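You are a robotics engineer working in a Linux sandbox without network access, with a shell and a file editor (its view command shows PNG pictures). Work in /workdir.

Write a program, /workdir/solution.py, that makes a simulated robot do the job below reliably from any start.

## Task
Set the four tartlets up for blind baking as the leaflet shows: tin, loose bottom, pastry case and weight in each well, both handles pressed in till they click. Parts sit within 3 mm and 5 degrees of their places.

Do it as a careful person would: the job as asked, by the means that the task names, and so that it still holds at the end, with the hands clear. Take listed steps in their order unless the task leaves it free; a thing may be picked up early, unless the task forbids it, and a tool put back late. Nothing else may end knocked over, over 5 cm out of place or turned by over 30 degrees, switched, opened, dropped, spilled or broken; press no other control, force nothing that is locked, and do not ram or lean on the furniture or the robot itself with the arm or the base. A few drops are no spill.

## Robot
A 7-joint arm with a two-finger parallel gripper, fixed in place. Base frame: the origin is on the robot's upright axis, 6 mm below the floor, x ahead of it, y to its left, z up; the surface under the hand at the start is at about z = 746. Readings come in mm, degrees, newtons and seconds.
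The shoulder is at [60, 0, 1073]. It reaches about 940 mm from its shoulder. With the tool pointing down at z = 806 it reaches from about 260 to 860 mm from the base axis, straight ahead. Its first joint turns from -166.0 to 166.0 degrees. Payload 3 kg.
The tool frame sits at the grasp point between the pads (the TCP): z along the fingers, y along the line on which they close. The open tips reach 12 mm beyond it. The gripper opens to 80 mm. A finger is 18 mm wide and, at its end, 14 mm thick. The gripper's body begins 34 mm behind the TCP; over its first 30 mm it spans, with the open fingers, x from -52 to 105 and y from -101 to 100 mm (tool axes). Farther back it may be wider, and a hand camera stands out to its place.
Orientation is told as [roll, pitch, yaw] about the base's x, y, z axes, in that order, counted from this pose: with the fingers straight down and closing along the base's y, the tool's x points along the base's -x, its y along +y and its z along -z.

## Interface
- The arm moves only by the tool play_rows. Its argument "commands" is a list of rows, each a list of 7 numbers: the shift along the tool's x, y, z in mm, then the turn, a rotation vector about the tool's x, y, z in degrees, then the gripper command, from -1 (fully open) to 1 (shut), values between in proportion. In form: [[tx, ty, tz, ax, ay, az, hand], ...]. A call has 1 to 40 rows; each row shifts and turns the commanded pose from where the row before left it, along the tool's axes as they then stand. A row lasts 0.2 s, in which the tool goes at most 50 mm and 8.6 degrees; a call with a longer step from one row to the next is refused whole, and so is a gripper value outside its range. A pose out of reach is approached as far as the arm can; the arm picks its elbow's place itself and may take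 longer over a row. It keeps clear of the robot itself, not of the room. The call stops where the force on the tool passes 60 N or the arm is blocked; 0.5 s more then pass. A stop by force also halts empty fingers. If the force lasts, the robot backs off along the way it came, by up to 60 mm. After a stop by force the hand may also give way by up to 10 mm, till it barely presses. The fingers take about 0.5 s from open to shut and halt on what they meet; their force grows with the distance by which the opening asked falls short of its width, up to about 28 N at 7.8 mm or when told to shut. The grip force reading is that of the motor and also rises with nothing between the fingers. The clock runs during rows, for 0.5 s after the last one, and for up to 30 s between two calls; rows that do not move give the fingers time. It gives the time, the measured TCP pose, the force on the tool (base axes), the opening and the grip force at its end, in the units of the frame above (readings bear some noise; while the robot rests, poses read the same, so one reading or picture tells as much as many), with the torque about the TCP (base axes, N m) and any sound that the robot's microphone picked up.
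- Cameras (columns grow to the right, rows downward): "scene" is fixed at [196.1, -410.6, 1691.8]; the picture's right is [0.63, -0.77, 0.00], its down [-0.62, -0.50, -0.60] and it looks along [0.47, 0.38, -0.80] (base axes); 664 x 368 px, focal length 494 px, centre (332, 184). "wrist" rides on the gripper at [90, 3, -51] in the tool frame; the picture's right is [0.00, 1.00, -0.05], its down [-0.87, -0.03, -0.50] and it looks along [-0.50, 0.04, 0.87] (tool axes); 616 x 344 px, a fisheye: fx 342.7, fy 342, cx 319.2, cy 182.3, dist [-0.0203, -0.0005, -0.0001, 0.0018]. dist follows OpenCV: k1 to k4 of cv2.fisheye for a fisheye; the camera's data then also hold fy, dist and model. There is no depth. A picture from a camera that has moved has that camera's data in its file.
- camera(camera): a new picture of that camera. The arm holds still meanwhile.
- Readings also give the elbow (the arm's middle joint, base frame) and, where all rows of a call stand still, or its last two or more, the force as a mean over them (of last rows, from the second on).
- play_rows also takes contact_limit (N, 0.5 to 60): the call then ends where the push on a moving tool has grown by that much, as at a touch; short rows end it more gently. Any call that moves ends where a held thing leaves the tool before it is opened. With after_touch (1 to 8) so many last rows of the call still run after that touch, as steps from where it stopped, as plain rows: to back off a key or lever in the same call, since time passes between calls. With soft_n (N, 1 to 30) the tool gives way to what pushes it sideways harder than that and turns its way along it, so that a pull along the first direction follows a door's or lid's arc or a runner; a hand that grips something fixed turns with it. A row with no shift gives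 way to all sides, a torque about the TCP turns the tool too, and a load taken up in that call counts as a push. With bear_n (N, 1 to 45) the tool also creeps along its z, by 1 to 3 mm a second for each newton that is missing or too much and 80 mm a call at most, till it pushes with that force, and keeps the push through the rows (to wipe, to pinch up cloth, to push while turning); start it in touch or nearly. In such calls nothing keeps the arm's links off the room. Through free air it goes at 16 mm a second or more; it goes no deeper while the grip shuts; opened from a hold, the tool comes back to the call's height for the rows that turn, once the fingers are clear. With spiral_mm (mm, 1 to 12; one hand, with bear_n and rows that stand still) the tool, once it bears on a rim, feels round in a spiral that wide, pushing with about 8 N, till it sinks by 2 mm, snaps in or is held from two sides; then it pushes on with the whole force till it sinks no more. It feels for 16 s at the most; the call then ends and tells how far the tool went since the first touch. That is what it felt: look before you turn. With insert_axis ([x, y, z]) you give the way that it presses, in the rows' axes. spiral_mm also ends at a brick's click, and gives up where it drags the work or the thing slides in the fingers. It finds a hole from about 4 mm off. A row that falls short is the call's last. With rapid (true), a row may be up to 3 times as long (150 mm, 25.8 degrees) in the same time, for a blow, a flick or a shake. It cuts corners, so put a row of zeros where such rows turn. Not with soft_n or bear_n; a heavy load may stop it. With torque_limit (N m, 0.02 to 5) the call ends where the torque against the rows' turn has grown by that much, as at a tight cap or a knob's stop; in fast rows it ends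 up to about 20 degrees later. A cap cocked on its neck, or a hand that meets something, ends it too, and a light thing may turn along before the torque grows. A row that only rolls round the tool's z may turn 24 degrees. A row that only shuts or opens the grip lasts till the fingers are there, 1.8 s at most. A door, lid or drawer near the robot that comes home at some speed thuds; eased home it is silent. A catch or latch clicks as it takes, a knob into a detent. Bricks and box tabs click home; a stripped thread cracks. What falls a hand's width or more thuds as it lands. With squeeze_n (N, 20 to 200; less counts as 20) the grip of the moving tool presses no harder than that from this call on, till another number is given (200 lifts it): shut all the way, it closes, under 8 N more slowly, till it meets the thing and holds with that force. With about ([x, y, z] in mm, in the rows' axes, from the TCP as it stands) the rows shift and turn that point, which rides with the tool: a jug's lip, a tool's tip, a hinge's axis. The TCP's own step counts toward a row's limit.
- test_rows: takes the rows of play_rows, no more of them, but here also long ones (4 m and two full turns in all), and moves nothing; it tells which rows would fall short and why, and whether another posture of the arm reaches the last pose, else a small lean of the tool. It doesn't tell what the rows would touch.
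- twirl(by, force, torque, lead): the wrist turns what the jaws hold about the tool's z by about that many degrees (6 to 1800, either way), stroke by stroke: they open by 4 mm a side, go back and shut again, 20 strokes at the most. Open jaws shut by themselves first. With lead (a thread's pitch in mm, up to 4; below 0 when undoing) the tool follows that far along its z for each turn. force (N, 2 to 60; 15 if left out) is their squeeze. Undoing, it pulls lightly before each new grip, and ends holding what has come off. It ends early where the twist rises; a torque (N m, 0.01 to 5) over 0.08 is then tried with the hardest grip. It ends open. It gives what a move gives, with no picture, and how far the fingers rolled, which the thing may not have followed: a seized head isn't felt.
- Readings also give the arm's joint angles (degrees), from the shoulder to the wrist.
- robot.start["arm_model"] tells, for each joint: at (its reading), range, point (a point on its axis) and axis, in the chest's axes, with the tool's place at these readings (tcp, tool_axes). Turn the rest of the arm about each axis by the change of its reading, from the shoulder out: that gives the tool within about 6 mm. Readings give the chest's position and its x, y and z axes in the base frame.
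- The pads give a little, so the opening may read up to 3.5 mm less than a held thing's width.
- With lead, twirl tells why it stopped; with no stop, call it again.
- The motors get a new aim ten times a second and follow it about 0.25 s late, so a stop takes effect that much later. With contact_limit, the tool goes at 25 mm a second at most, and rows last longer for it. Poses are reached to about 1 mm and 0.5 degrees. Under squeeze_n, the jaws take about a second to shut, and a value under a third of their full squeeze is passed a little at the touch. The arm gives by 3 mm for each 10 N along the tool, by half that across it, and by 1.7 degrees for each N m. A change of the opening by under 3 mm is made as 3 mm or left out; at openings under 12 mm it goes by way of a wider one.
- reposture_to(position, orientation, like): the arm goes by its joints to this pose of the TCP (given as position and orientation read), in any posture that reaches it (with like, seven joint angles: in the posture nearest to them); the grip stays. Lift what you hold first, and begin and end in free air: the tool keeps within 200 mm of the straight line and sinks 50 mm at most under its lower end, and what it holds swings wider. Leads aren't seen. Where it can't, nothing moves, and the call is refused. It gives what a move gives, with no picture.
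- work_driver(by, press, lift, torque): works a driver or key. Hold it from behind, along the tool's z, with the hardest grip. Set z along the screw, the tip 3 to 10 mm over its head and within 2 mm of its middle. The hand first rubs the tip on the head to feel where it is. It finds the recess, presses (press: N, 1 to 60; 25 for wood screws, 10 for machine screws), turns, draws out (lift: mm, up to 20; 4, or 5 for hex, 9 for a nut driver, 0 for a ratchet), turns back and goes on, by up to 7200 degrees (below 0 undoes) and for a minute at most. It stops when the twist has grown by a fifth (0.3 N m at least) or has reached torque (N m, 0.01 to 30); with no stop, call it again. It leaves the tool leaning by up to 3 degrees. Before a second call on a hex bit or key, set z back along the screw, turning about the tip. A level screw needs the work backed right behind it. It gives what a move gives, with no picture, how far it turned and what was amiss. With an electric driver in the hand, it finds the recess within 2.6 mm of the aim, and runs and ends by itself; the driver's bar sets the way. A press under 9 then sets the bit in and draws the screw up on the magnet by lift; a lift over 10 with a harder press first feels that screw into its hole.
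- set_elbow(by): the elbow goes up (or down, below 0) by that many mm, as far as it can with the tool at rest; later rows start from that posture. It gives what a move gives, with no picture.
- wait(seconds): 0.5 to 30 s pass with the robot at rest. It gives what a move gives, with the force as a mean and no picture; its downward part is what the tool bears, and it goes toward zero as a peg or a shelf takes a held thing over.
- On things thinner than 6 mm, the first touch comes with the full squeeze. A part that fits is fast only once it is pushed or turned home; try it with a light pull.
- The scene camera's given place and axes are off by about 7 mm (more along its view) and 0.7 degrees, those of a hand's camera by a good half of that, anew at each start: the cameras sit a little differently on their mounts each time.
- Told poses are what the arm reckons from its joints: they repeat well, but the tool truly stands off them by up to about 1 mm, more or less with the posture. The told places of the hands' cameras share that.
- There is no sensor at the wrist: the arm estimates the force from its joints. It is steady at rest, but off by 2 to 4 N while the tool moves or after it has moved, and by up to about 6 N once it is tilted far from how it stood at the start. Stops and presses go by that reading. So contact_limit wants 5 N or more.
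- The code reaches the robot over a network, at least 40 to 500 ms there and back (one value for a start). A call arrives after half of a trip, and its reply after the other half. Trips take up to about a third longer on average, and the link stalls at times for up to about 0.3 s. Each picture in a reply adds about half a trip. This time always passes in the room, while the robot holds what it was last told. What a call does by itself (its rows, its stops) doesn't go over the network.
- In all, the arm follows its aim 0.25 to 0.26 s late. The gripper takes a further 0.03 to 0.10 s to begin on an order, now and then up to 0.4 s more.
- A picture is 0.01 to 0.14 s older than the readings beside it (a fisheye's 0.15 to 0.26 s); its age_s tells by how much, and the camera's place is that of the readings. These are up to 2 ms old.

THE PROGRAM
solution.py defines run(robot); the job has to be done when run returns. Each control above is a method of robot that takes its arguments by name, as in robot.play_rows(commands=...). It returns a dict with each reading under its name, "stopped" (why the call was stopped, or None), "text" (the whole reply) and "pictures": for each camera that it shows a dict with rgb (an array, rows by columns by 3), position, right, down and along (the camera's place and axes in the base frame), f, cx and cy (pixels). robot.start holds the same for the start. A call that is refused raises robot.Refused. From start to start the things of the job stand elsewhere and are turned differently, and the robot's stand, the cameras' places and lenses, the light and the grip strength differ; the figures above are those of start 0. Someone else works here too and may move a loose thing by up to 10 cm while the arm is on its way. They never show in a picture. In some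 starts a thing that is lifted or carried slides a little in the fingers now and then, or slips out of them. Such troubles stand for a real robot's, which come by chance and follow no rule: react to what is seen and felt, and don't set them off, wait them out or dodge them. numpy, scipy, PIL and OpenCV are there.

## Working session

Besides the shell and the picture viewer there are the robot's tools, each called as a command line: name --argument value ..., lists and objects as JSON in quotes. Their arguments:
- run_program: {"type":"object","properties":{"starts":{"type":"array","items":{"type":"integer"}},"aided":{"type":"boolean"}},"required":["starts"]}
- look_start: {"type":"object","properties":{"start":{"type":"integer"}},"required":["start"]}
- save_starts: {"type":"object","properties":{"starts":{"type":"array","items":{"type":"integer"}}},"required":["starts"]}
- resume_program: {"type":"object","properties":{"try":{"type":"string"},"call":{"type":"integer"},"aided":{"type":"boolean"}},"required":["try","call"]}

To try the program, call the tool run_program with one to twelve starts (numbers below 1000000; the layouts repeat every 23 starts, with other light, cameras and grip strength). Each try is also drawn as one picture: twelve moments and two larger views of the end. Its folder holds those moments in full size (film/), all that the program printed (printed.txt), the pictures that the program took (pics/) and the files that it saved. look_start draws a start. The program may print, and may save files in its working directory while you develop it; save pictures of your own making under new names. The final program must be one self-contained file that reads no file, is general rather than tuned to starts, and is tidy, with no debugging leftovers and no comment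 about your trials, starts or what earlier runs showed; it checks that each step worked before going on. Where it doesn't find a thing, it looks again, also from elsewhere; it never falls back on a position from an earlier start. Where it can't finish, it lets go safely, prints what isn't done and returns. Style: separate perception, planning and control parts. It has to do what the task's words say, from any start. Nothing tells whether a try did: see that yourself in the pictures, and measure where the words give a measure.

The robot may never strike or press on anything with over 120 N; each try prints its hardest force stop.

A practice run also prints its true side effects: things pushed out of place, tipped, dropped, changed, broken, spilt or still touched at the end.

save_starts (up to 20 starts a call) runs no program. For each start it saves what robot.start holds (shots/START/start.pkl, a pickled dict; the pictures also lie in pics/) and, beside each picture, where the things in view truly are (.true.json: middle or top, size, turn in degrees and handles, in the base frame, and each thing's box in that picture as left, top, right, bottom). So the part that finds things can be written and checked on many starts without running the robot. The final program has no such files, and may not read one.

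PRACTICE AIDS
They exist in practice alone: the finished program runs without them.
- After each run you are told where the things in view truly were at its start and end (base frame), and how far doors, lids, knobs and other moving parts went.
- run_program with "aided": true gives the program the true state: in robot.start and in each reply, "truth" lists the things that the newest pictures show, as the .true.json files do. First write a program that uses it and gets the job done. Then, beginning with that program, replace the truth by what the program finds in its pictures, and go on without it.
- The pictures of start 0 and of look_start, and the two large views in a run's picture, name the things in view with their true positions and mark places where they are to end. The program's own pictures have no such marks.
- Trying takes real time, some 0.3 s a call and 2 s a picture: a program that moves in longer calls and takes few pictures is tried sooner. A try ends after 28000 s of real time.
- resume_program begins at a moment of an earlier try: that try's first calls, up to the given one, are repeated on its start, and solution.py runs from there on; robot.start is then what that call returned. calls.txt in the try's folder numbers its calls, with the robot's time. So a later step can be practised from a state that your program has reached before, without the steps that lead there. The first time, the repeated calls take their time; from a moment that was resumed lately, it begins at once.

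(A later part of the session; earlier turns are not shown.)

View /workdir/runs/024_start173/film.png

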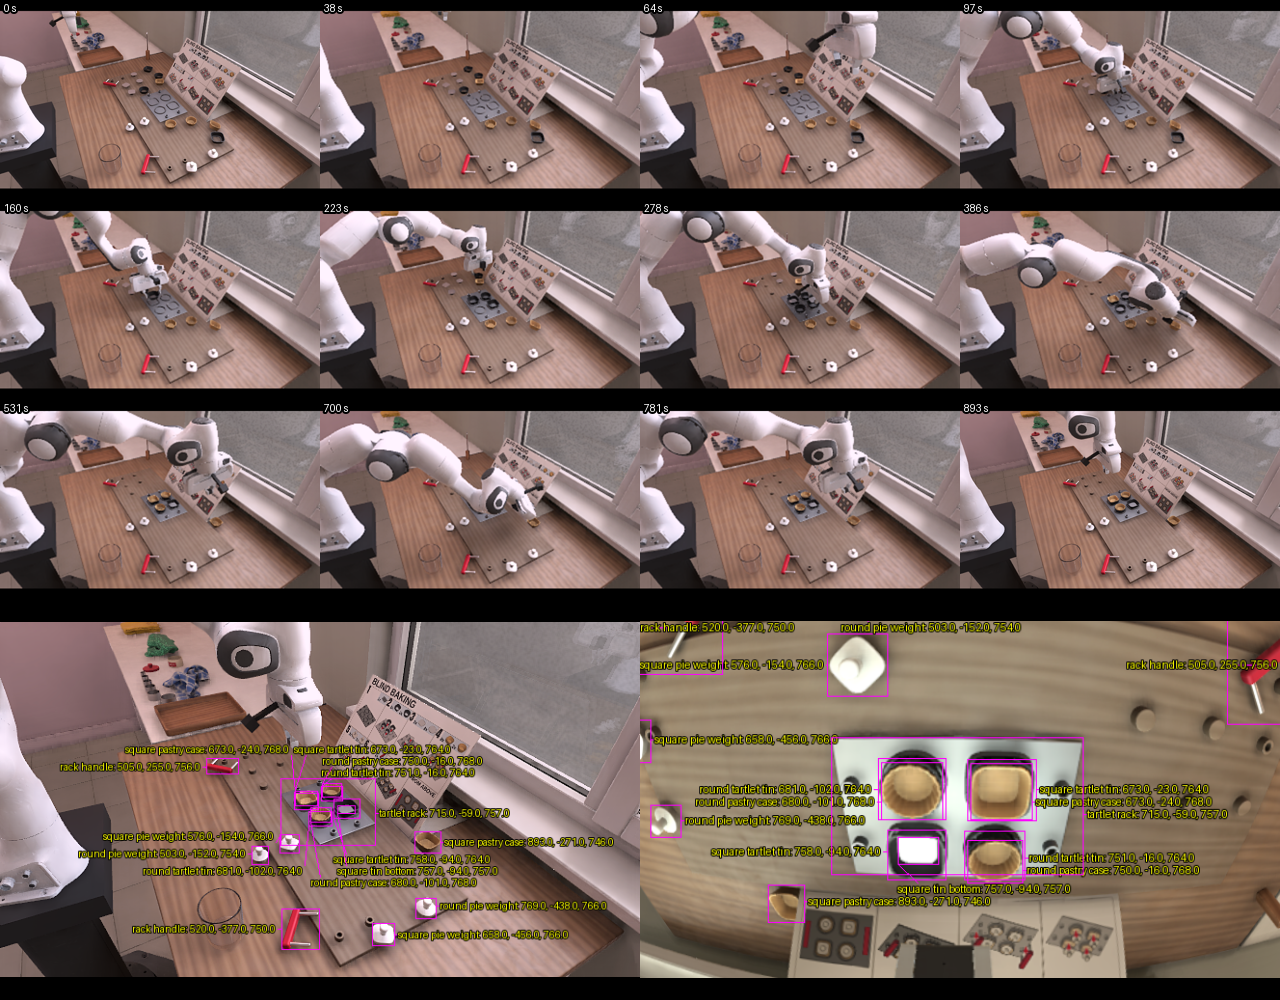

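```bash
cd /workdir && cat src/j_control.py; cat src/c_models.py
```

```text
# ======================================================================================================
# Control
# ======================================================================================================

class Setback(Exception):
    """A step didn't work out."""


class Arm:
    """Moves the robot. Every move is counted from the measured pose, so errors don't add up."""

    TOUCH = 7.0

    def __init__(self, robot):
        self.robot, self.reply, self.calibration = robot, robot.start, Calibration()
        self.opening, self.clicks = self.width, 0
        self.told_camera = inverse(self.pose) @ self.view(robot.start).told

    @property
    def pose(self):
        axes = Rotation.from_euler("xyz", self.reply["orientation"], degrees=True).as_matrix()
        return pose_of(self.reply["position"], axes @ FINGERS_DOWN)

    @property
    def width(self):
        return self.reply["grip_width"]

    @property
    def force(self):
        return np.array(self.reply["wrist_force"])

    @property
    def winding(self):
        """How far the upper arm is turned about itself."""
        return abs(self.reply["joint angles"][2])

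    @property
    def camera(self):
        return self.told_camera @ self.calibration.mount

    def view(self, reply):
        return View(reply["pictures"]["wrist"], self.pose, self.width, self.calibration)

    def note(self, reply):
        self.reply = reply
        self.clicks += bool(re.search(r"heard.*(snap|click)", reply["text"]))

    def look(self):
        """A new view. A picture is older than its readings, so the arm has to come to rest first."""
        self.note(self.robot.wait(seconds=0.5))
        return self.view(self.robot.camera(camera="wrist"))

    def play(self, poses, **options):
        hand = float(np.clip(1 - self.opening / 40, -1, 1))
        steps = [inverse(a) @ b for a, b in itertools.pairwise([self.pose, *poses])]
        rows = [[*step[:3, 3].tolist(), *turn_vector(step[:3, :3]).tolist(), hand] for step in steps]
        try:
            self.note(self.robot.play_rows(commands=rows, **options))
        except self.robot.Refused as refusal:
            raise Setback(f"a move was refused ({refusal})") from refusal

    def holds(self):
        """Whether something is between the fingers. A light grip hardly shows, so a low reading is taken again."""
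        for _ in range(4):
            if self.reply["grasp_force"] > 0.45:
                return self.width > 3
            self.play([self.pose])
        return False

    def follow(self, poses, **options):
        """Goes through poses, one a row; tells whether it got to the end. A light grip may be reported lost in error."""
        alarms = 0
        while poses:
            poses = [*poses_between(self.pose, poses[0], 48, 8.4), *poses[1:]]
            self.play(poses[:40], **options)
            alarm = re.search(r"row (\d+).*left the tool", self.reply["stopped"] or "")
            if self.reply["stopped"] and not (alarm and self.holds() and alarms < 10):
                return False
            poses, alarms = (poses[int(alarm[1]) - 1:], alarms + 1) if alarm else (poses[40:], alarms)
        return True

    def move(self, target, step=40):
        return self.follow(poses_between(self.pose, target, step, 8))

    def feel(self, target, step=40):
        """Moves slowly and stops at a touch."""
        self.follow(poses_between(self.pose, target, step, 8), contact_limit=self.TOUCH)

    def settle(self, target, within=1.3):
        """Moves to a near pose and corrects what is left over."""
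        for _ in range(3):
            distance, angle = gap_between(self.pose, target)
            if distance > within or angle > 0.7 * within:
                self.feel(target)
        if max(gap_between(self.pose, target)) > 3:
            raise Setback("the hand fell short of a pose")

    def lower(self, target, tries=4):
        """Feels its way down to a pose, going on from where slopes lead it; tells how much too high it ends."""
        for _ in range(tries):
            before = self.pose[2, 3]
            self.feel(target, 2.5)
            left = self.pose[2, 3] - target[2, 3]
            if left < 1.5 or before - self.pose[2, 3] < 0.3:
                break
            target = shifted(self.pose, -left * Z)
        return left

    def unwind(self):
        """Takes up the same pose with the elbow over the line from shoulder to wrist. The hand has to be in free air."""
        position, orientation, (*_, elbow, _, wrist, roll) = map(self.reply.get, ("position", "orientation", "joint angles"))
        like = [float(heading(position)), 20, 0, elbow, 0, wrist, roll]
        with contextlib.suppress(self.robot.Refused):
            self.note(self.robot.reposture_to(position=position, orientation=orientation, like=like))

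    def raise_elbow(self, top):
        """Brings the elbow back to its highest place if it has strayed far from there."""
        if np.linalg.norm(top - self.reply["elbow"]) > 90:
            with contextlib.suppress(self.robot.Refused):
                self.note(self.robot.set_elbow(by=float(abs(top[2] - self.reply["elbow"][2]))))

    def set_opening(self, opening):
        self.opening = opening
        self.play([self.pose])

    def shed(self, width):
        """Lets a thin part drop. It may cling to a pad, so it is pinched and freed until the fingers meet nothing."""
        for _ in range(20):
            self.set_opening(release_opening(width))
            self.set_opening(width - 10)
            if self.width < width - 6:
                return
        raise Setback("a part clings to a finger")

    def press(self, most, lowest):
        """Presses down with a growing force, yielding sideways, until something clicks or a height is reached."""
        clicks, at_rest, stalls = self.clicks, self.force, 0
        for _ in range(30):
            push = self.force - at_rest
            stalls += push[2] > most
            if self.clicks > clicks or self.pose[2, 3] < lowest or stalls > 3:
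                break
            if not self.move(shifted(self.pose, [*np.clip(0.15 * push[:2], -1, 1), 0 if push[2] > most else -2])):
                break


# ======================================================================================================
# The things of the job and the hand
# ======================================================================================================
# The tray's frame has its origin in the middle of the tray's top, with x pointing to the leaflet.
# The board's frame is that of the tray where it stands at first.

BOARD_TOP, TABLE_TOP = -6.5, -18.5
BOARD_LOW, BOARD_HIGH = np.array([-193.0, -396.0]), np.array([122.0, 396.0])
TABLE_LOW, TABLE_HIGH = np.array([-455.0, -600.0]), np.array([270.0, 600.0])
PLATE_HALF = np.array([80.7, 113.4])
WELLS = [(39, 39), (39, -39), (-39, 39), (-39, -39)]
HANDLE_SIDES, LEG_SPACING = (100, -100), (35, -35)
SOCKET_HEIGHT, PEDESTAL_HEIGHT = 12.2, 12.0
STANDS = [(x, y) for x in (-98, -168) for y in (-350, 350)]
LEAFLET_FOOT, LEAFLET_LEAN, LEAFLET_HALF, LEAFLET_TOP = 133.0, 0.573, 212.0, 255.0
CORNERS = {"round": 1.0, "square": 0.56}


class Kind:
    """A sort of part. It looks the same after a turn by period (0: any); seat is its foot's height in the tray."""

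    def __init__(self, family, form, shape, period, seat):
        self.family, self.form, self.shape, self.period, self.seat = family, form, shape, period, seat
        self.name = f"{form} {family}".strip()

    def turns(self, step):
        """The turns about its axis that leave it looking the same."""
        return [turned([0, 0, angle]) for angle in range(0, 360, self.period or step)]


class Thing:
    """A part where it was seen. Support is the share of its edges that the pictures bear out."""

    def __init__(self, kind, pose, support=0.0):
        self.kind, self.pose, self.support = kind, pose, support

    @property
    def middle(self):
        return apply(self.pose, self.kind.shape.middle)

    @property
    def cloud(self):
        return apply(self.pose, self.kind.shape.cloud)

    def nearest_like(self, goal):
        """Of the poses that look the same as a goal, the one that takes the least turning."""
        relative = inverse(goal) @ self.pose
        twist = heading([relative[0, 0] + relative[1, 1], relative[1, 0] - relative[0, 1]])
        return goal @ turned((twist - (wrapped(twist, self.kind.period) if self.kind.period else 0)) * Z)

    def is_at(self, goal, distance, angle):
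        return (np.linalg.norm(self.middle - apply(goal, self.kind.shape.middle)) < distance
                and gap_between(self.pose, self.nearest_like(goal))[1] < angle)


class Slot(NamedTuple):
    """Where on the tray a part belongs."""
    kind: Kind
    place: tuple


def make_kinds():
    kinds = []
    for form, corner in CORNERS.items():
        period = 90 if form == "square" else 0
        tin = Solid(rings([(0, 23), (18.7, 29)], corner),
                    rings([(18.7, 26.6), (1.9, 21.2), (1.9, 15.6), (0, 15.6)], corner))
        bottom = Solid(rings([(0, 20.5), (1.5, 20.5)], corner))
        case = Solid(rings([(0, 20.7), (20.2, 26)], corner), rings([(20.2, 24), (2.7, 18)], corner))
        weight = [Solid(rings([(0, 17.1), (12.3, 20)], corner)), Solid(rings([(12.3, 5.7), (21, 5.7)])),
                  Solid(rings([(21, 5.7), (27, 8.4), (33.5, 8.4), (35.5, 7)]))]
        kinds += [Kind("tin", form, Shape(tin), period, 0.3), Kind("bottom", form, Shape(bottom), period, 2.3),
                  Kind("case", form, Shape(case), period, 3.8), Kind("weight", form, Shape(*weight), period, 6.5)]
    ends = [(40.2, 7.3, 7.8, 3.5), (42.2, 6.5, 7, 2.7), (43, 4.5, 5, 0.7)]
    bar = Solid([(-x, *ring) for x, *ring in ends[::-1]] + ends, frame=pose_of([0, 0, 48.4], turn([0, 90, 0])))
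    legs = [Solid(rings([(0, 2.2), (1.5, 3), (41.1, 3)]), frame=pose_of([x, 0, 0])) for x in LEG_SPACING]
    return kinds + [Kind("handle", "", Shape(bar, *legs), 180, 0.5)]


def make_well(form, place):
    return Solid(rings([(0, 30.8), (4.8, 28.2)], CORNERS[form]), rings([(4.8, 27.9), (0, 24.2)], CORNERS[form]),
                 pose_of([*place, 0]))


def make_tray(forms):
    sockets = [Solid(rings([(0, 7.6), (SOCKET_HEIGHT, 7.6)]), rings([(SOCKET_HEIGHT, 5.4), (10.6, 4.5)]),
                     pose_of([x, y, 0]), 1.5) for x in LEG_SPACING for y in HANDLE_SIDES]
    return Shape(block([*-PLATE_HALF, -1], [*PLATE_HALF, 0]), *sockets, *map(make_well, forms, WELLS))


def finger_boxes(opening):
    """The fingers as boxes (low corner, high corner) in the tool's frame. They thicken towards the hand."""
    inner = opening / 2
    steps = [(2, 12, 9, 15), (-8, 2, 9, 18), (-18, -8, 10, 22), (-34, -18, 11, 27)]
    return np.array([np.sort([(-half, side * inner, start), (half, side * (inner + thickness), end)], 0)
                     for start, end, half, thickness in steps for side in (-1, 1)])


KINDS = make_kinds()
HAND_BOXES = np.array([[(-21, -101, -55), (21, 101, -34)], [(-26, -101, -105), (26, 101, -55)],
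                       [(-32, -75, -112), (32, 75, -55)], [(-52, -19, -72), (-20, 19, -34)],
                       [(74, -20, -85), (118, 20, -37)], [(20, -16, -110), (100, 16, -64)]], float)
```

```bash
cd /workdir && sed -n '271,304p;350,402p;430,462p' runs/024_start173/out.txt | grep -v "pic " | cut -c1-210; grep -n "square case" runs/024_start173/out.txt | head -5 | cut -c1-600
```

```text
PART <square case [ 134.  -260.2   -1.6] tilt 22.4 yaw 49.3 s0.80>
  plan PARK cost 44.0 w60.2 o75 pick [ 133.7 -260.9   13.4] lean 38 tw -164
    t374 n22 [  79. -232.  104.] lean 25 tw 156 e1.0/0.4 F[-1.7, 0.7, 1.5] w75.0 g0.1  q[-40,55,25,78,-37,27,-161] el73  
    t384 n40 [ 130.1 -256.1   60.4] lean 37 tw -141 e1.5/0.3 F[-0.1, 2.3, 3.2] w75.0 g0.0  q[-20,70,-3,52,45,33,81] el7  
    t386 n3 [ 133.3 -257.6   58.7] lean 38 tw -164 e0.6/0.2 F[-0.1, 3.2, 1.7] w75.0 g0.1    
  refit [57, 58] <square case [ 134.  -260.2   -1.6] tilt 22.4 yaw 49.3 s0.80> -> <square case [ 133.4 -259.9    1.2] tilt 23.9 yaw 46.7 s1.54> ERR [-0.4  0.   0.7] tilt 24 dyaw 5 
    t389 n1 [ 133.2 -257.7   40.8] lean 37 tw -166 e0.4/0.2 F[0.0, 2.1, 2.6] w75.0 g0.2 feel   
    t390 n1 [ 132.9 -259.9   16.6] lean 37 tw -166 e0.7/0.2 F[0.4, 2.3, 1.0] w75.0 g0.1 feel   
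    t392 n1 [ 133.2 -259.9   15.8] lean 37 tw -166 e0.9/0.4 F[0.3, 2.2, 1.6] w57.4 g0.0    
    t393 n1 [ 133.3 -259.9   15.9] lean 37 tw -166 e0.1/0.0 F[0.3, 2.2, 1.6] w57.4 g0.1    
    t394 n1 [ 133.3 -259.9   15.9] lean 37 tw -166 e0.0/0.0 F[0.4, 2.2, 1.6] w57.4 g0.1    
    t395 n1 [ 133.3 -259.9   15.9] lean 37 tw -166 e0.0/0.0 F[0.4, 2.2, 1.6] w57.4 g0.0    
    t396 n1 [ 133.3 -259.9   15.9] lean 37 tw -166 e0.0/0.0 F[0.4, 2.2, 1.6] w57.4 g0.0    
    t397 n1 [ 133.2 -259.8   15.8] lean 37 tw -166 e0.2/0.1 F[-0.1, 2.5, 2.1] w75.6 g0.3    
Trying again: the square case wasn't gripped.
    t399 n1 [ 132.3 -256.7   51.4] lean 37 tw -166 e0.8/0.1 F[0.0, 2.3, 1.4] w75.4 g0.1 feel   
REVIEW [ 133.4 -259.9    1.2] ()
    t407 n34 [ 102.6 -232.9  125.5] lean 18 tw 82 e1.0/0.5 F[1.2, -1.0, 2.4] w75.4 g0.1  q[-27,57,11,63,-14,41,-100] el23  
    t410 n3 [  93.9 -198.3  109.9] lean 34 tw 78 e0.9/0.4 F[-1.3, -0.5, 1.3] w75.4 g0.0    
    t417 n22 [  93.5 -254.9  143. ] lean 16 tw -82 e0.8/0.3 F[-0.9, 1.7, 2.1] w75.4 g0.1  q[-12,58,-15,59,22,48,44] el28  
  refit [59, 60, 61] <square case [ 133.4 -259.9    1.2] tilt 23.9 yaw 46.7 s1.54> -> None ERR [-19.4  -9.    9.7] tilt 0 dyaw -29 [1.8 1.8 9.9 2.9]
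    t424 n23 [  85.6 -269.2  216. ] lean 14 tw 84 e1.1/0.2 F[-1.3, 1.8, 1.3] w75.4 g0.2  q[-27,54,8,54,-7,58,-109] el12  
    t428 n7 [  84.8 -221.2  217.1] lean 17 tw 37 e0.5/0.1 F[-1.5, -1.6, 1.7] w75.4 g0.2  q[-14,48,-5,63,-10,55,-54] el9  
    t433 n9 [ 121.3 -120.7  168.3] lean 50 tw 87 e1.0/0.2 F[-1.6, -2.9, 0.0] w75.4 g0.1  q[6,55,-16,65,-43,57,-71] el29  
  FIND [62, 63, 64] ['square case'] ['<square case [ 153.5 -252.8   -8.5] tilt 0.0 yaw 75.5 s1.15>ERR [-0. -0. -0.] tilt 0 dyaw -0']
PART <square case [ 153.5 -252.8   -8.5] tilt 0.0 yaw 75.5 s1.15>
  refit [73] <round case [38.9 38.8 13.9] tilt 0.0 yaw -30.0 s1.33> -> <round case [38.9 39.3 14. ] tilt 0.0 yaw -30.1 s1.39> ERR [ 0.3 -0.   0.4] tilt 0 dyaw 0 
    t504 n29 [ 137.2 -243.3   58. ] lean 42 tw 155 e2.7/0.5 F[-1.1, 0.8, 3.4] w0.0 g51.9  q[-32,71,16,60,-44,8,-151] el50  
    t506 n1 [ 134.4 -245.2   23.3] lean 42 tw 155 e1.2/0.2 F[-1.9, 1.0, 2.9] w0.0 g51.5 feel   
    t507 n1 [ 134.5 -244.1   13.4] lean 42 tw 155 e1.9/0.5 F[-1.3, -0.2, 4.1] w0.0 g52.0 feel   
    t509 n5 [ 114.7 -235.1   11.9] lean 42 tw 155 e22.5/0.1 F[-0.1, 1.8, 4.0] w0.0 g51.6 feel  STOP row 4: the force on the tool changed by as much a 
    t510 n2 [ 115.1 -235.4   55.3] lean 42 tw 155 e1.7/0.1 F[0.2, -0.1, 1.4] w0.0 g51.6    
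REVIEW [ 117.4 -236.2   -8.4] ()
    t514 n11 [  86.6 -208.4  128.1] lean 19 tw 82 e1.7/0.5 F[0.1, 0.2, 1.6] w0.0 g52.0  q[-28,51,13,75,-18,36,-96] el33  
    t518 n7 [ 112.1 -198.   127.8] lean 17 tw 37 e0.8/0.5 F[-2.5, 1.0, 2.0] w0.0 g51.4  q[-15,59,0,56,-15,53,-49] el1  
    t524 n17 [  76.6 -232.4  141.8] lean 17 tw -82 e0.6/0.3 F[0.2, 1.1, 1.2] w0.0 g52.0  q[-13,51,-10,72,17,42,46] el23  
  refit [74, 75, 76] <square case [ 117.4 -236.2   -8.4] tilt 0.0 yaw 76.1 s1.36> -> None ERR [-43.5   1.1   0. ] tilt 0 dyaw -15 [ 1.5  1.4 10.2  1.7]
    t531 n23 [  70.8 -246.4  214.8] lean 14 tw 84 e1.3/0.4 F[-0.5, -0.5, 1.5] w0.0 g51.2  q[-32,48,15,66,-13,53,-105] el30  
    t535 n7 [  67.6 -198.3  216.9] lean 17 tw 37 e1.1/0.3 F[0.9, -0.5, 3.1] w0.0 g51.4  q[-17,42,1,74,-16,52,-49] el3  
    t539 n9 [104.8 -97.5 169.2] lean 50 tw 87 e0.7/0.1 F[-2.0, -2.4, 0.7] w0.0 g52.3  q[3,50,-9,72,-51,58,-65] el17  
  FIND [77, 78, 79] ['square case'] ['<square case [ 161.1 -241.2   -8.5] tilt 0.0 yaw 1.8 s1.06>ERR [ 0.4  0.2 -0. ] tilt 0 dyaw 0']
PART <square case [ 161.1 -241.2   -8.5] tilt 0.0 yaw 1.8 s1.06>
Trying again: there is no room to take the square case.
REVIEW [ 161.1 -241.2   -8.5] ()
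    t545 n6 [ 129.7 -213.7  126.8] lean 18 tw 82 e1.1/0.2 F[0.4, 0.9, 1.1] w0.0 g51.4  q[-26,62,15,54,-19,46,-97] el26  
    t548 n3 [ 121.  -180.2  110.7] lean 34 tw 78 e0.4/0.1 F[-0.6, 0.3, 1.4] w0.0 g51.1    
    t556 n22 [ 120.7 -236.4  141.9] lean 17 tw -82 e1.1/0.2 F[-1.0, 0.4, 0.7] w0.0 g51.7  q[-15,63,-9,50,15,51,50] el14  
  refit [80, 81, 82] <square case [ 161.1 -241.2   -8.5] tilt 0.0 yaw 1.8 s1.06> -> <square case [ 160.9 -241.2   -8.4] tilt 0.0 yaw 2.0 s1.20> ERR [0.2 0.2 0. ] tilt 0 dyaw 0 
    t566 n34 [ 141.3 -232.5   56.3] lean 48 tw 156 e0.5/0.0 F[-0.8, 0.7, 2.1] w0.0 g51.8  q[-29,72,10,59,-54,1,-137] el49  
    t568 n1 [ 140.8 -231.4   24. ] lean 48 tw 156 e1.0/0.1 F[-1.1, 0.2, 2.7] w0.0 g51.0 feel   
    t570 n1 [ 140.6 -232.9   17.9] lean 48 tw 156 e6.5/0.4 F[-2.6, 0.7, 2.6] w0.0 g51.3 feel  STOP row 1: the force on the tool changed by as much a 
    t572 n5 [ 100.1 -213.7   11. ] lean 48 tw 156 e0.6/0.1 F[0.5, 0.7, 1.0] w0.0 g51.9 feel   
    t574 n2 [ 100.3 -213.1   56. ] lean 48 tw 156 e0.6/0.1 F[-0.9, 1.0, 1.3] w0.0 g52.0    
REVIEW [ 124.4 -224.8   -8.4] ()
    t577 n11 [  93.3 -198.9  126.8] lean 18 tw 81 e0.6/0.6 F[-0.5, -0.8, 1.2] w0.0 g51.4  q[-31,53,18,73,-24,38,-92] el45  
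    t581 n7 [ 119.5 -186.4  128. ] lean 17 tw 37 e0.4/0.2 F[-2.0, -1.0, 1.8] w0.0 g51.5  q[-16,60,4,54,-20,54,-46] el8  
    t587 n17 [  83.3 -221.5  142.2] lean 17 tw -82 e0.7/0.1 F[-0.1, 1.7, 2.0] w0.0 g51.7  q[-16,50,-5,72,12,41,49] el11  
  refit [83, 84, 85] <square case [ 124.4 -224.8   -8.4] tilt 0.0 yaw 2.0 s1.20> -> None ERR [-34.7  12.1   0. ] tilt 0 dyaw -4 [ 1.5  1.4 10.4  3.4]
    t594 n23 [  78.1 -235.8  215.9] lean 14 tw 84 e1.2/0.3 F[-0.3, 0.5, 0.0] w0.0 g51.8  q[-34,49,22,65,-20,54,-101] el41  
    t598 n7 [  74.7 -186.7  216.2] lean 18 tw 37 e1.0/0.4 F[-1.3, -1.5, 1.8] w0.0 g51.0  q[-21,42,8,73,-22,53,-46] el15  
    t602 n9 [111.8 -86.  170. ] lean 49 tw 87 e1.2/0.5 F[-1.3, -3.0, 1.2] w0.0 g51.4  q[0,51,-1,69,-55,62,-64] el4  
  FIND [86, 87, 88] ['square case'] ['<square case [ 157.7 -239.3   -8.5] tilt 0.0 yaw 6.2 s1.05>ERR [-0.1  0.8 -0. ] tilt 0 dyaw 1']
PART <square case [ 157.7 -239.3   -8.5] tilt 0.0 yaw 6.2 s1.05>
    t660 n19 [-115.2  257.9  226.2] lean 18 tw -28 e1.3/0.3 F[0.2, -1.0, 0.1] w0.0 g51.5  q[6,11,10,116,13,63,31] el10  
    t664 n7 [ 76.5 289.3 226.7] lean 18 tw -28 e2.0/0.2 F[-0.4, 0.4, 1.6] w0.0 g51.8  q[10,52,8,51,7,87,37] el11  
    t668 n5 [ 65.6 157.1 226.4] lean 18 tw -28 e0.7/0.3 F[1.0, 0.1, 2.3] w0.0 g51.2  q[1,45,6,63,8,84,26] el10  
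    t672 n10 [-133.9  -32.3  225.8] lean 18 tw -28 e0.3/0.3 F[1.5, 0.7, 0.7] w0.0 g52.0  q[-13,12,0,113,8,69,4] el1  
    t676 n8 [  38.  -178.8  239.6] lean 8 tw -2 e1.0/0.3 F[0.3, 0.7, 1.4] w0.0 g51.5  q[-15,47,-1,56,-4,81,-19] el2  
    t679 n4 [  16.4 -284.2  251.4] lean 8 tw -3 e1.7/0.5 F[-1.4, 0.5, 0.3] w0.0 g52.0    
    t683 n5 [-105.5 -292.4  226.7] lean 16 tw 0 e1.0/0.2 F[-0.2, -0.3, 1.9] w0.0 g51.1  q[-25,36,-4,76,-6,79,-33] el9  
  refit [98] <handle [-178.7  332.2    1.4] tilt 90.0 yaw 132.4 s1.22> -> <handle [-179.1  332.1    1.2] tilt 84.7 yaw 132.5 s1.37>  
  refit [104, 102, 101] <square weight [ -94.  -390.1   11.2] tilt 0.0 yaw -34.6 s1.02> -> <square weight [ -93.9 -390.2   11.2] tilt 0.0 yaw -34.6 s0.88> ERR [ 0.6 -0.1 -0.4] tilt 0 dyaw -0 
  refit [103, 104, 102] <round weight [  17.8 -382.8   11.2] tilt 0.0 yaw -4.8 s1.02> -> <round weight [  18.  -383.2   11.2] tilt 0.0 yaw -4.8 s0.97> ERR [ 0.3 -0.6 -0.3] tilt 0 dyaw 0 
  refit [104, 101] <handle [-222.8 -299.3   -5.2] tilt 98.8 yaw 49.1 s0.99> -> <handle [-222.6 -298.4   -4.4] tilt 103.5 yaw 49.5 s0.93>  
  refit [101, 104, 98] <square weight [-147.5  -82.1   11.3] tilt 0.0 yaw 41.7 s0.95> -> <square weight [-147.3  -81.9   11.2] tilt 0.0 yaw 41.4 s0.94> ERR [ 0.4 -0.2 -0.4] tilt 0 dyaw -0 
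  refit [101, 104, 98] <round weight [-220.1  -72.8   -0.7] tilt 0.0 yaw -5.2 s0.90> -> <round weight [-219.9  -72.7   -0.8] tilt 0.0 yaw -5.5 s0.92> ERR [ 0.2  0.1 -0.4] tilt 0 dyaw 0 
  refit [102, 103] <square case [ 157.6 -239.4   -8.4] tilt 0.0 yaw 5.7 s1.22> -> <square case [ 157.7 -239.8   -8.4] tilt 0.0 yaw 5.3 s0.83> ERR [-0.1  0.3  0. ] tilt 0 dyaw -0 
    t691 n23 [ 138.6 -230.7   56.8] lean 48 tw 156 e0.9/0.1 F[-0.3, 0.2, 1.9] w0.0 g51.7  q[-26,70,5,62,-45,-1,-142] el37  
    t693 n1 [ 137.  -231.    23.3] lean 48 tw 156 e0.7/0.2 F[1.6, 1.7, 2.2] w0.0 g51.9 feel   
    t695 n1 [ 137.9 -230.9   12.1] lean 48 tw 156 e0.7/0.5 F[-1.2, 1.3, 6.4] w0.0 g51.9 feel   
    t696 n5 [ 127.7 -226.3   11.9] lean 48 tw 156 e34.0/0.3 F[0.2, 0.6, 2.7] w0.0 g51.0 feel  STOP row 3: the force on the tool changed by as much a 
    t698 n2 [ 127.7 -226.    53.6] lean 48 tw 156 e3.3/0.1 F[0.2, 0.3, 1.9] w0.0 g52.2    
    t700 n1 [ 128.  -226.    91.5] lean 48 tw 156 e2.9/0.1 F[-1.3, 0.8, -0.1] w0.0 g52.0 feel   
REVIEW [ 121.2 -223.4   -8.4] ()
    t704 n11 [  89.3 -197.7  126.9] lean 18 tw 81 e0.9/0.6 F[-2.2, 0.5, 1.8] w0.0 g51.6  q[-27,51,13,75,-16,36,-95] el32  
    t708 n7 [ 116.  -184.7  128.2] lean 17 tw 37 e0.6/0.2 F[0.2, 0.0, 0.0] w0.0 g51.4  q[-13,59,-1,57,-14,52,-48] el2  
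    t714 n17 [  80.7 -220.5  142. ] lean 17 tw -83 e0.8/0.4 F[0.3, 2.5, 0.6] w0.0 g51.7  q[-12,50,-11,72,18,41,46] el26  
74:   <square case [ 83.7 190.8   3.7] tilt 0.0 yaw 64.2 s1.18>
89:   <square case [ 134.  -260.2   -1.6] tilt 22.4 yaw 49.3 s0.80>
252:PART <square case [ 83.7 190.8   3.7] tilt 0.0 yaw 64.2 s1.18>
256:  refit [54] <square case [ 83.7 190.8   3.7] tilt 0.0 yaw 64.2 s1.18> -> <square case [ 84.  190.3   3.6] tilt 0.0 yaw 64.2 s1.45> ERR [ 0.  -0.4  0. ] tilt 0 dyaw 1 
263:  inhand 55 <square case [-38.5  38.5  41.5] tilt 0.3 yaw 0.0 s1.23> (array([-0.5, -0.1,  0.3]), array([ 0.4,  0. , -0. ])) ERR [ 0.4 -0.1 -0.1] tilt 0 dyaw 0
```

```bash
cd /workdir && cat dev/ctx.sh; for r in 181 179 174 175; do echo "=== $r"; dev/ctx.sh 024_start$r 14 6 | grep -v "pic " | cut -c1-200; done
```

```text
#!/bin/bash
# ctx.sh RUN [before] [after]
grep -v "^    " /workdir/runs/$1/out.txt | grep -v "^  tray True" | sed -E 's/refit (\[[^]]*\]) <[^>]*> ->/refit \1 ->/; s/array//g; s/  +/ /g' | cut -c1-190 | grep -B${2:-3} -A${3:-5} "^Trying"
=== 181
 refit [53] -> <round bottom [-38.9 -38.3 3. ] tilt 0.0 yaw 89.9 s1.12> ERR [-0.2 0.6 -0.5] tilt 0 dyaw 0 
PART <square case [ 94. -261.3 3.5] tilt 0.0 yaw -4.8 s1.15>
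 plan direct cost 4.3 w52.0 o67 pick [ 94. -261.3 19.6] lean 0 tw 85
 refit [54] -> <square case [ 94.3 -261.9 3.5] tilt 0.0 yaw -4.2 s1.17> ERR [ 0. -0.6 0.1] tilt 0 dyaw 0 
 inhand 55 <square case [ 39.4 -37.8 43.1] tilt 0.1 yaw 89.7 s1.30> (([-1.7, -0.1, 0.6]), ([-0.1, 0. , 0.2])) ERR [ 0.3 0.1 -0.4] tilt 0 dyaw 0
 refit [56] -> <square case [ 39.4 -40.1 13.9] tilt 0.0 yaw 90.3 s1.38> ERR [-0.2 -0.2 -0.5] tilt 0 dyaw 1 
PART <square case [ 63.5 -335.7 3.5] tilt 0.0 yaw 40.8 s1.10>
 plan direct cost 6.1 w52.0 o67 pick [ 63.5 -335.7 19.6] lean 0 tw 131
 refit [57] -> <square case [ 64.1 -336. 3.5] tilt 0.0 yaw 41.1 s1.23> ERR [ 0.5 -0.3 0.1] tilt 0 dyaw 0 
 inhand 58 <square case [-38.4 40. 42.4] tilt 0.1 yaw 90.3 s1.12> (([-0.9, -0.1, 0.7]), ([-0.1, 0. , -0.2])) ERR [ 0.3 0.9 -0.1] tilt 0 dyaw 1
 refit [59] -> <square case [-39. 38.4 13.9] tilt 0.0 yaw 89.6 s1.29> ERR [ 0.4 -0.5 -0.6] tilt 0 dyaw 0 
PART <round case [ -7.1 -164.1 3.5] tilt 0.0 yaw 12.6 s1.24>
 plan direct cost 3.4 w51.9 o67 pick [ -7.1 -164.1 19.6] lean 0 tw 88
 refit [60] -> <round case [ -6.8 -164.6 3.6] tilt 0.0 yaw 12.7 s1.17> ERR [ 0.6 -0.6 0.1] tilt 0 dyaw 0 
Trying again: the round case wasn't gripped.
REVIEW [ -6.8 -164.6 3.6] ()
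 refit [63, 61, 62] -> None ERR [65.6 2.4 0.1] tilt 0 dyaw 0 [ 1.4 1.6 10.2 0.5]
 FIND [64, 65, 66] ['round case'] ['<round case [ -70.2 -181.6 3.6] tilt 0.0 yaw 12.4 s1.18>ERR [ 0. -0.5 0.1] tilt 0 dyaw 0']
PART <round case [ -70.2 -181.6 3.6] tilt 0.0 yaw 12.4 s1.18>
 plan direct cost 3.8 w51.9 o67 pick [ -70.2 -181.6 19.7] lean 0 tw -48
 refit [67] -> <round case [ -70.6 -181.4 3.6] tilt 0.0 yaw 12.5 s1.30> ERR [-0.3 -0.1 0.1] tilt 0 dyaw 0 
=== 179
 <square case [ 137.9 -251.5 -2. ] tilt 21.7 yaw -5.8 s0.97>
PART <square tin [ 73. -181.9 2.8] tilt 0.0 yaw -24.0 s1.12>
 plan direct cost 1.7 w58.0 o73 pick [ 73.1 -181.9 15.6] lean 0 tw -24
 refit [30] -> <square tin [ 73.3 -182. 2.8] tilt 0.0 yaw -24.1 s1.22> ERR [ 0.2 -0.2 -0.2] tilt 0 dyaw 0 
 inhand 31 <square tin [ 39.6 -38.9 42.4] tilt 0.3 yaw 0.3 s1.54> (([0. , 0.2, 0. ]), ([-0.3, 0.1, -0.4])) ERR [ 0.4 -0.2 -0.6] tilt 0 dyaw 1
 refit [32] -> <square tin [ 39.6 -39.5 9.7] tilt 0.0 yaw -0.5 s1.50> ERR [ 0.5 0.2 -0.3] tilt 0 dyaw -0 
PART <square tin [114. 271.8 2.7] tilt 0.0 yaw -19.6 s1.02>
 plan direct cost 2.9 w58.0 o73 pick [114. 271.8 15.6] lean 0 tw -20
 refit [33] -> <square tin [113.7 271.8 2.7] tilt 0.0 yaw -19.6 s1.08> ERR [ 0.1 0.3 -0.2] tilt 0 dyaw -0 
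 inhand 34 <square tin [-38.8 38.8 43.1] tilt 0.3 yaw 0.4 s1.58> (([0.5, 0.1, 0. ]), ([ 0. , -0. , -0.5])) ERR [0.3 0.2 0.1] tilt 0 dyaw -0
 refit [35] -> <square tin [-38.7 39.4 9.6] tilt 0.0 yaw -0.4 s1.56> ERR [ 0.3 0.7 -0.4] tilt 0 dyaw 0 
PART <round tin [ 5. -157.1 2.8] tilt 0.0 yaw -5.2 s1.19>
 plan direct cost 1.4 w57.9 o73 pick [ 5. -157.1 15.6] lean 0 tw 40
 refit [36] -> <round tin [ 4.9 -157.1 2.9] tilt 0.0 yaw -5.1 s1.14> ERR [ 0. 0.3 -0.1] tilt 0 dyaw -0 
Trying again: the arm was stopped on its way.
REVIEW [-32.4 -54.9 42.4] ()
 FIND [40, 41, 42] ['round tin'] ['<round tin [ -8.4 -121.8 9.3] tilt 0.0 yaw -4.5 s0.62>ERR [0. 2.4 1.3] tilt 14 dyaw 0']
 FIND [40, 41, 42] ['round tin'] ['<round tin [ -8.1 -123.9 8.1] tilt 14.0 yaw -4.6 s1.12>ERR [0.5 0.3 0.1] tilt 14 dyaw -0', '<round tin [ 23.7 -57.9 36. ] tilt 96.1 yaw 0.1 s0.56>ERR [-13.
PART <round tin [ -8.1 -123.9 8.1] tilt 14.0 yaw -4.6 s1.12>
 plan direct cost 1.3 w57.9 o73 pick [ -8.1 -127. 20.6] lean 14 tw -35
 refit [43, 44] -> <round tin [ -8.4 -124. 8.1] tilt 13.7 yaw -4.8 s1.34> ERR [0.2 0.2 0.1] tilt 14 dyaw -0 
--
 refit [55] -> <square bottom [ 38.5 -39.1 3. ] tilt 0.0 yaw 0.3 s1.10> ERR [0.4 0.5 0.1] tilt 0 dyaw -0 
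PART <round bottom [-106.7 267. 6.3] tilt 0.0 yaw -4.5 s1.12>
 plan direct cost 4.3 w40.9 o56 pick [-106.7 267. 14.3] lean 0 tw -5
 refit [56] -> <round bottom [-106.6 267.1 6.2] tilt 0.0 yaw -4.5 s1.01> ERR [0.9 0.5 0.2] tilt 0 dyaw 0 
 inhand 57 <round bottom [38.5 38.4 42.7] tilt 0.2 yaw -0.3 s1.10> (([0.4, 0. , 0.3]), ([-0., -0., 0.])) ERR [ 0.3 -0.2 -0.3] tilt 0 dyaw 0
 refit [58] -> <round bottom [39.8 38.5 3.1] tilt 0.0 yaw -0.0 s1.10> ERR [0.6 0. 0.1] tilt 0 dyaw -0 
PART <round bottom [-17.7 354.6 6.2] tilt 0.0 yaw -4.5 s1.11>
 plan direct cost 5.4 w40.9 o56 pick [-17.7 354.6 14.2] lean 0 tw -4
 refit [59] -> <round bottom [-18. 354.4 6.2] tilt 0.0 yaw -4.5 s0.99> ERR [0.4 0.4 0.2] tilt 0 dyaw 0 
 inhand 60 <round bottom [-38.8 -38.1 41.9] tilt 0.3 yaw 0.0 s1.07> (([0.3, 0.1, 0.3]), ([-0.1, -0. , -0. ])) ERR [ 0.3 0.4 -0.1] tilt 0 dyaw 0
 refit [61] -> <round bottom [-37.5 -38.6 3. ] tilt 0.0 yaw 0.1 s1.03> ERR [0.5 0.1 0. ] tilt 0 dyaw -0 
PART <square case [ 59.6 166.3 3.7] tilt 0.0 yaw 74.5 s1.31>
 plan direct cost 3.7 w52.0 o67 pick [ 59.6 166.3 19.8] lean 0 tw -15
 refit [62] -> None ERR [-27.6 10.9 -0.2] tilt 0 dyaw -0 [1.4 2.8 8.7 3.6]
Trying again: the square case isn't where it was.
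REVIEW [ 59.6 166.3 3.7] ()
 refit [63, 65, 64] -> None ERR [-27.6 10.9 -0.2] tilt 0 dyaw -0 [1.5 3.3 8.7 3.2]
 FIND [66, 67, 68] ['square case'] ['<square case [ 87.2 153.8 3.6] tilt 0.0 yaw -15.9 s1.34>ERR [ 0.9 0.6 -0.3] tilt 0 dyaw -0']
PART <square case [ 87.2 153.8 3.6] tilt 0.0 yaw -15.9 s1.34>
 plan direct cost 4.3 w52.0 o67 pick [ 87.2 153.8 19.7] lean 0 tw -16
 refit [69] -> <square case [ 87. 153.5 3.5] tilt 0.0 yaw -15.6 s1.45> ERR [ 0.8 0.3 -0.4] tilt 0 dyaw -0 
--
 refit [71] -> <square case [-38.2 39.4 13.9] tilt 0.0 yaw -0.2 s1.46> ERR [ 0.8 0.8 -0.1] tilt 0 dyaw 0 
PART <square case [ 137.9 -251.5 -2. ] tilt 21.7 yaw -5.8 s0.97>
 plan PARK cost 28.7 w61.0 o76 pick [ 138.1 -254.3 11.7] lean 42 tw -156
 refit [72, 73] -> <square case [ 137.8 -252.3 -1.2] tilt 22.2 yaw -5.6 s1.60> ERR [-0. -0.3 -0.2] tilt 23 dyaw -1 
 inhand 74 <square case [-138.1 -60.3 48.1] tilt 15.2 yaw -90.6 s1.09> (([-0. , 0.4, 0.9]), ([-0.6, 0. , -1.3])) ERR [ 0.9 -0.3 0. ] tilt 15 dyaw -2
 refit [75] -> <square case [-135.9 -61.3 3.7] tilt 0.0 yaw -90.0 s1.37> ERR [ 0.3 -0.2 -0.4] tilt 0 dyaw -0 
PART <square case [-135.9 -61.3 3.7] tilt 0.0 yaw -90.0 s1.37>
 plan direct cost 4.5 w52.0 o67 pick [-135.9 -61.3 19.8] lean 0 tw -90
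 refit [76] -> <square case [-136. -61.8 3.7] tilt 0.0 yaw -89.9 s1.31> ERR [ 0.2 -0.7 -0.4] tilt 0 dyaw -0 
 inhand 77 <square case [ 40. -40. 42.7] tilt 0.3 yaw -90.0 s1.35> (([-0.6, 0.2, 0.7]), ([-0.4, 0. , 0.2])) ERR [ 0.9 -1.3 -0.3] tilt 0 dyaw 0
 refit [78] -> <square case [ 38.6 -38.6 13.9] tilt 0.0 yaw -89.9 s1.42> ERR [ 0.4 -0. -0. ] tilt 0 dyaw 1 
PART <round case [ 35. -359.8 3.6] tilt 0.0 yaw -4.1 s1.11>
 plan direct cost 5.3 w51.9 o67 pick [ 35. -359.7 19.7] lean 0 tw -94
 refit [79] -> <round case [ 35.2 -360.2 3.6] tilt 0.0 yaw -4.0 s1.23> ERR [ 0.1 0.2 -0.4] tilt 0 dyaw -0 
Trying again: the round case slipped out.
REVIEW [-39.9 -38.9 43.3] ()
 FIND [83, 84, 85] ['round case'] ['<round case [ -11.2 -158.4 3.7] tilt 0.0 yaw -4.8 s1.19>ERR [ 1.1 -0.3 -0.3] tilt 0 dyaw -0']
PART <round case [ -11.2 -158.4 3.7] tilt 0.0 yaw -4.8 s1.19>
 plan direct cost 3.3 w51.9 o67 pick [ -11.2 -158.4 19.8] lean 0 tw -50
 refit [86] -> <round case [ -11.4 -159. 3.6] tilt 0.0 yaw -4.7 s1.38> ERR [ 1. -0.9 -0.4] tilt 0 dyaw 0 
 inhand 87 <round case [-38.9 -39.2 43. ] tilt 0.3 yaw -45.1 s1.24> (([0.2, 0. , 0. ]), ([-0.4, 0. , 0. ])) ERR [ 0.2 -0.6 0. ] tilt 0 dyaw 0
--
 refit [109, 110] -> <handle [-135.9 0.4 1.5] tilt 90.0 yaw -149.9 s1.13> 
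 inhand 111 <handle [ 0.5 -99.8 61.9] tilt 0.2 yaw -179.6 s1.50> (([0.3, 0. , 0.1]), ([ 0.5, -0. , 0.1])) 
 refit [112] -> <handle [ -0.4 -100.5 28.3] tilt 0.0 yaw -179.9 s1.26> 
PRESS <handle [ -0.4 -100.5 28.3] tilt 0.0 yaw -179.9 s1.26>
PART <handle [-183.7 408.4 -2.2] tilt 108.4 yaw 175.8 s1.24>
 plan PARK cost 25.9 w5.9 o21 pick [-148.6 407.8 3.9] lean 38 tw 86
 refit [113, 114] -> <handle [-184.3 407.9 -2.9] tilt 106.3 yaw 175.6 s1.17> 
 inhand 115 <handle [-137.4 -0.2 40.4] tilt 86.9 yaw -29.7 s1.12> (([-0.5, 0.1, 0.8]), ([ 1. , -2.8, 0.1])) 
 refit [116] -> <handle [-137.5 -0. 1.4] tilt 90.0 yaw -30.3 s1.07> 
PART <handle [-137.5 -0. 1.4] tilt 90.0 yaw -30.3 s1.07>
 plan direct cost 13.6 w5.9 o21 pick [-168.8 15.6 9.2] lean 25 tw 60
 refit [117, 118] -> <handle [-136.8 0. 1.4] tilt 90.0 yaw -30.5 s1.18> 
 inhand 119 <handle [ -0.2 103. 54.5] tilt 3.8 yaw 0.6 s0.51> (([-5.8, 0.4, 0.1]), ([-1.4, 0.1, -4.1])) 
 inhand 120 None [2.1 2.2 9.5 2.2] 
Trying again: the handle has shifted in the fingers.
 inhand 121 <handle [-137.4 -0.4 39. ] tilt 73.6 yaw -29.6 s0.77> (([ 0.5, -0. , 0.4]), ([ 0. , 16.3, -0.6])) 
 refit [122] -> None [ 1.9 2.2 10.6 2.2]
REVIEW [-137.4 -1.1 9.8] ()
 refit [123, 125, 124] -> <handle [-139.7 -4.7 1.6] tilt 90.1 yaw -34.4 s1.18> 
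PART <handle [-139.7 -4.7 1.6] tilt 90.1 yaw -34.4 s1.18>
 plan direct cost 14.1 w5.9 o21 pick [-169.8 13.1 9.5] lean 25 tw 56
=== 174
 refit [81, 82, 83] -> <handle [-174.9 321. 1.2] tilt 83.4 yaw -153.8 s1.04> ERR [-0. 0.1 -0.4] tilt 90 dyaw 86 
 inhand 84 <handle [-138.9 0.1 40.3] tilt 89.9 yaw -30.8 s1.09> (([ 0.3, -0.4, 0.4]), ([0. , 0. , 0.6])) 
 refit [85] -> <handle [-137.8 -4.5 1.3] tilt 90.0 yaw -31.2 s0.93> 
PART <handle [-137.8 -4.5 1.3] tilt 90.0 yaw -31.2 s0.93>
 plan direct cost 22.4 w5.9 o21 pick [-168.9 11.7 9.2] lean 25 tw 59
 refit [86, 87] -> <handle [-137.7 -4.5 1.4] tilt 90.0 yaw -31.0 s1.15> 
 inhand 88 <handle [ 0.4 99.6 61.2] tilt 1.4 yaw -1.6 s1.37> (([0.1, 0. , 0.2]), ([-0.8, -1.4, 0.6])) 
 refit [89] -> <handle [-0.3 99.3 28.4] tilt 0.0 yaw 0.1 s1.08> 
PRESS <handle [-0.3 99.3 28.4] tilt 0.0 yaw 0.1 s1.08>
PART <handle [-170.4 -403.4 1.3] tilt 90.0 yaw 166.7 s1.06>
 plan PARK cost 26.4 w5.9 o21 pick [-137.5 -416.8 8.3] lean 20 tw -103
 raise_elbow t728 [-29, 34, 36, 108, -27, 46, -68] [-16, 30, 21, 108, -16, 43, -75] [0. 0.6 0.2] None
 refit [90, 91] -> <handle [-171.4 -403.1 1.3] tilt 90.0 yaw 166.3 s1.17> ERR [ 0. -0. -0.1] tilt 90 dyaw -87 
 inhand 92 <handle [-137.7 -0.4 41.1] tilt 87.7 yaw -150.0 s1.19> (([0.1, 0.5, 0.3]), ([-1.2, 1.9, -0.3])) 
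Trying again: there is no room to put the handle down.
 inhand 93 <handle [-136.7 1.3 50.9] tilt 117.4 yaw -151.2 s1.28> (([ 0.2, 0.1, -0.3]), ([ 0.9, -2.2, 0.9])) 
 refit [94] -> <handle [-132.9 -5.3 1.9] tilt 91.4 yaw -148.8 s1.19> 
PART <handle [-132.9 -5.3 1.9] tilt 91.4 yaw -148.8 s1.19>
 plan direct cost 17.7 w5.9 o21 pick [-164.1 -21.2 10.1] lean 26 tw -59
 refit [95, 96] -> <handle [-133.4 -5.8 1.4] tilt 90.0 yaw -148.3 s1.09> 
 inhand 97 <handle [ 0.9 -99.9 60.4] tilt 1.2 yaw -178.7 s1.36> (([-0.3, -0. , 0.4]), ([ 0.8, -1.3, -0.8])) 
=== 175
PART <round weight [-135.4 -122.5 11.3] tilt 0.0 yaw -10.1 s0.92>
 plan direct cost 1.9 w16.6 o32 pick [-135.3 -122.5 25.6] lean 0 tw -85
 refit [73] -> <round weight [-135.7 -122.3 11.3] tilt 0.0 yaw -10.0 s1.05> ERR [-0.4 0.2 0.1] tilt 0 dyaw -0 
 inhand 74 <round weight [-38.5 -39.3 51. ] tilt 0.3 yaw -89.8 s0.79> (([ 0. , -0.1, -0. ]), ([ 0.4, -0. , -0. ])) ERR [ 0.1 -0.3 -0.2] tilt 0 dyaw -0
 refit [75] -> <round weight [-39.3 -40.4 24.2] tilt 0.0 yaw -89.7 s1.03> ERR [ 0.5 -0.5 -1. ] tilt 0 dyaw 0 
PART <round weight [-216.5 -67.9 -0.6] tilt 0.0 yaw -9.9 s0.95>
 plan direct cost 5.0 w16.6 o32 pick [-216.5 -67.9 13.7] lean 0 tw -85
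 refit [76] -> <round weight [-217. -68.1 -0.6] tilt 0.0 yaw -9.8 s1.01> ERR [ 0.2 -0.4 0.1] tilt 0 dyaw -0 
 inhand 77 <round weight [38.6 39.2 50.3] tilt 0.2 yaw -89.8 s0.85> (([ 0.1, -0.1, 0.2]), ([ 0.3, -0. , -0. ])) ERR [-0.5 0.3 0.1] tilt 0 dyaw -0
 refit [78] -> <round weight [39.4 38.8 24.3] tilt 0.0 yaw -89.7 s1.04> ERR [ 0.4 -0.9 -0.9] tilt 0 dyaw 0 
PART <handle [-224.5 51.6 -4.4] tilt 100.7 yaw 58.3 s1.01>
 plan PARK cost 19.7 w5.9 o21 pick [-239.4 19.8 3.7] lean 9 tw -32
 refit [79, 80] -> <handle [-225.3 51.7 -4.7] tilt 101.4 yaw 57.9 s1.01> 
 inhand 81 <handle [-136. -0.4 40.5] tilt 90.1 yaw -30.5 s1.25> (([ 0.2, -0.3, 0.2]), ([1.9, 0. , 1.2])) 
Trying again: there is no room to put the handle down.
 inhand 82 <handle [-136.9 -1. 40.8] tilt 89.8 yaw -60.0 s1.35> (([0.3, 0.1, 0. ]), ([0.5, 0.1, 0.5])) 
 refit [83] -> <handle [-137.3 0.6 1.4] tilt 90.0 yaw -59.2 s1.09> 
PART <handle [-201.3 -331. 1.4] tilt 90.0 yaw 76.4 s1.04>
 plan PARK cost 15.0 w15.8 o31 pick [-177.2 -321.4 7.4] lean 0 tw -104
 refit [84, 85] -> <handle [-201.8 -330.9 2.4] tilt 93.9 yaw 76.1 s0.91> 
 inhand 86 <handle [-137.3 -120.1 39.9] tilt 87.9 yaw -30.4 s0.97> (([-0.7, 0.2, 0.1]), ([-2.1, 0. , 0.3])) 
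```

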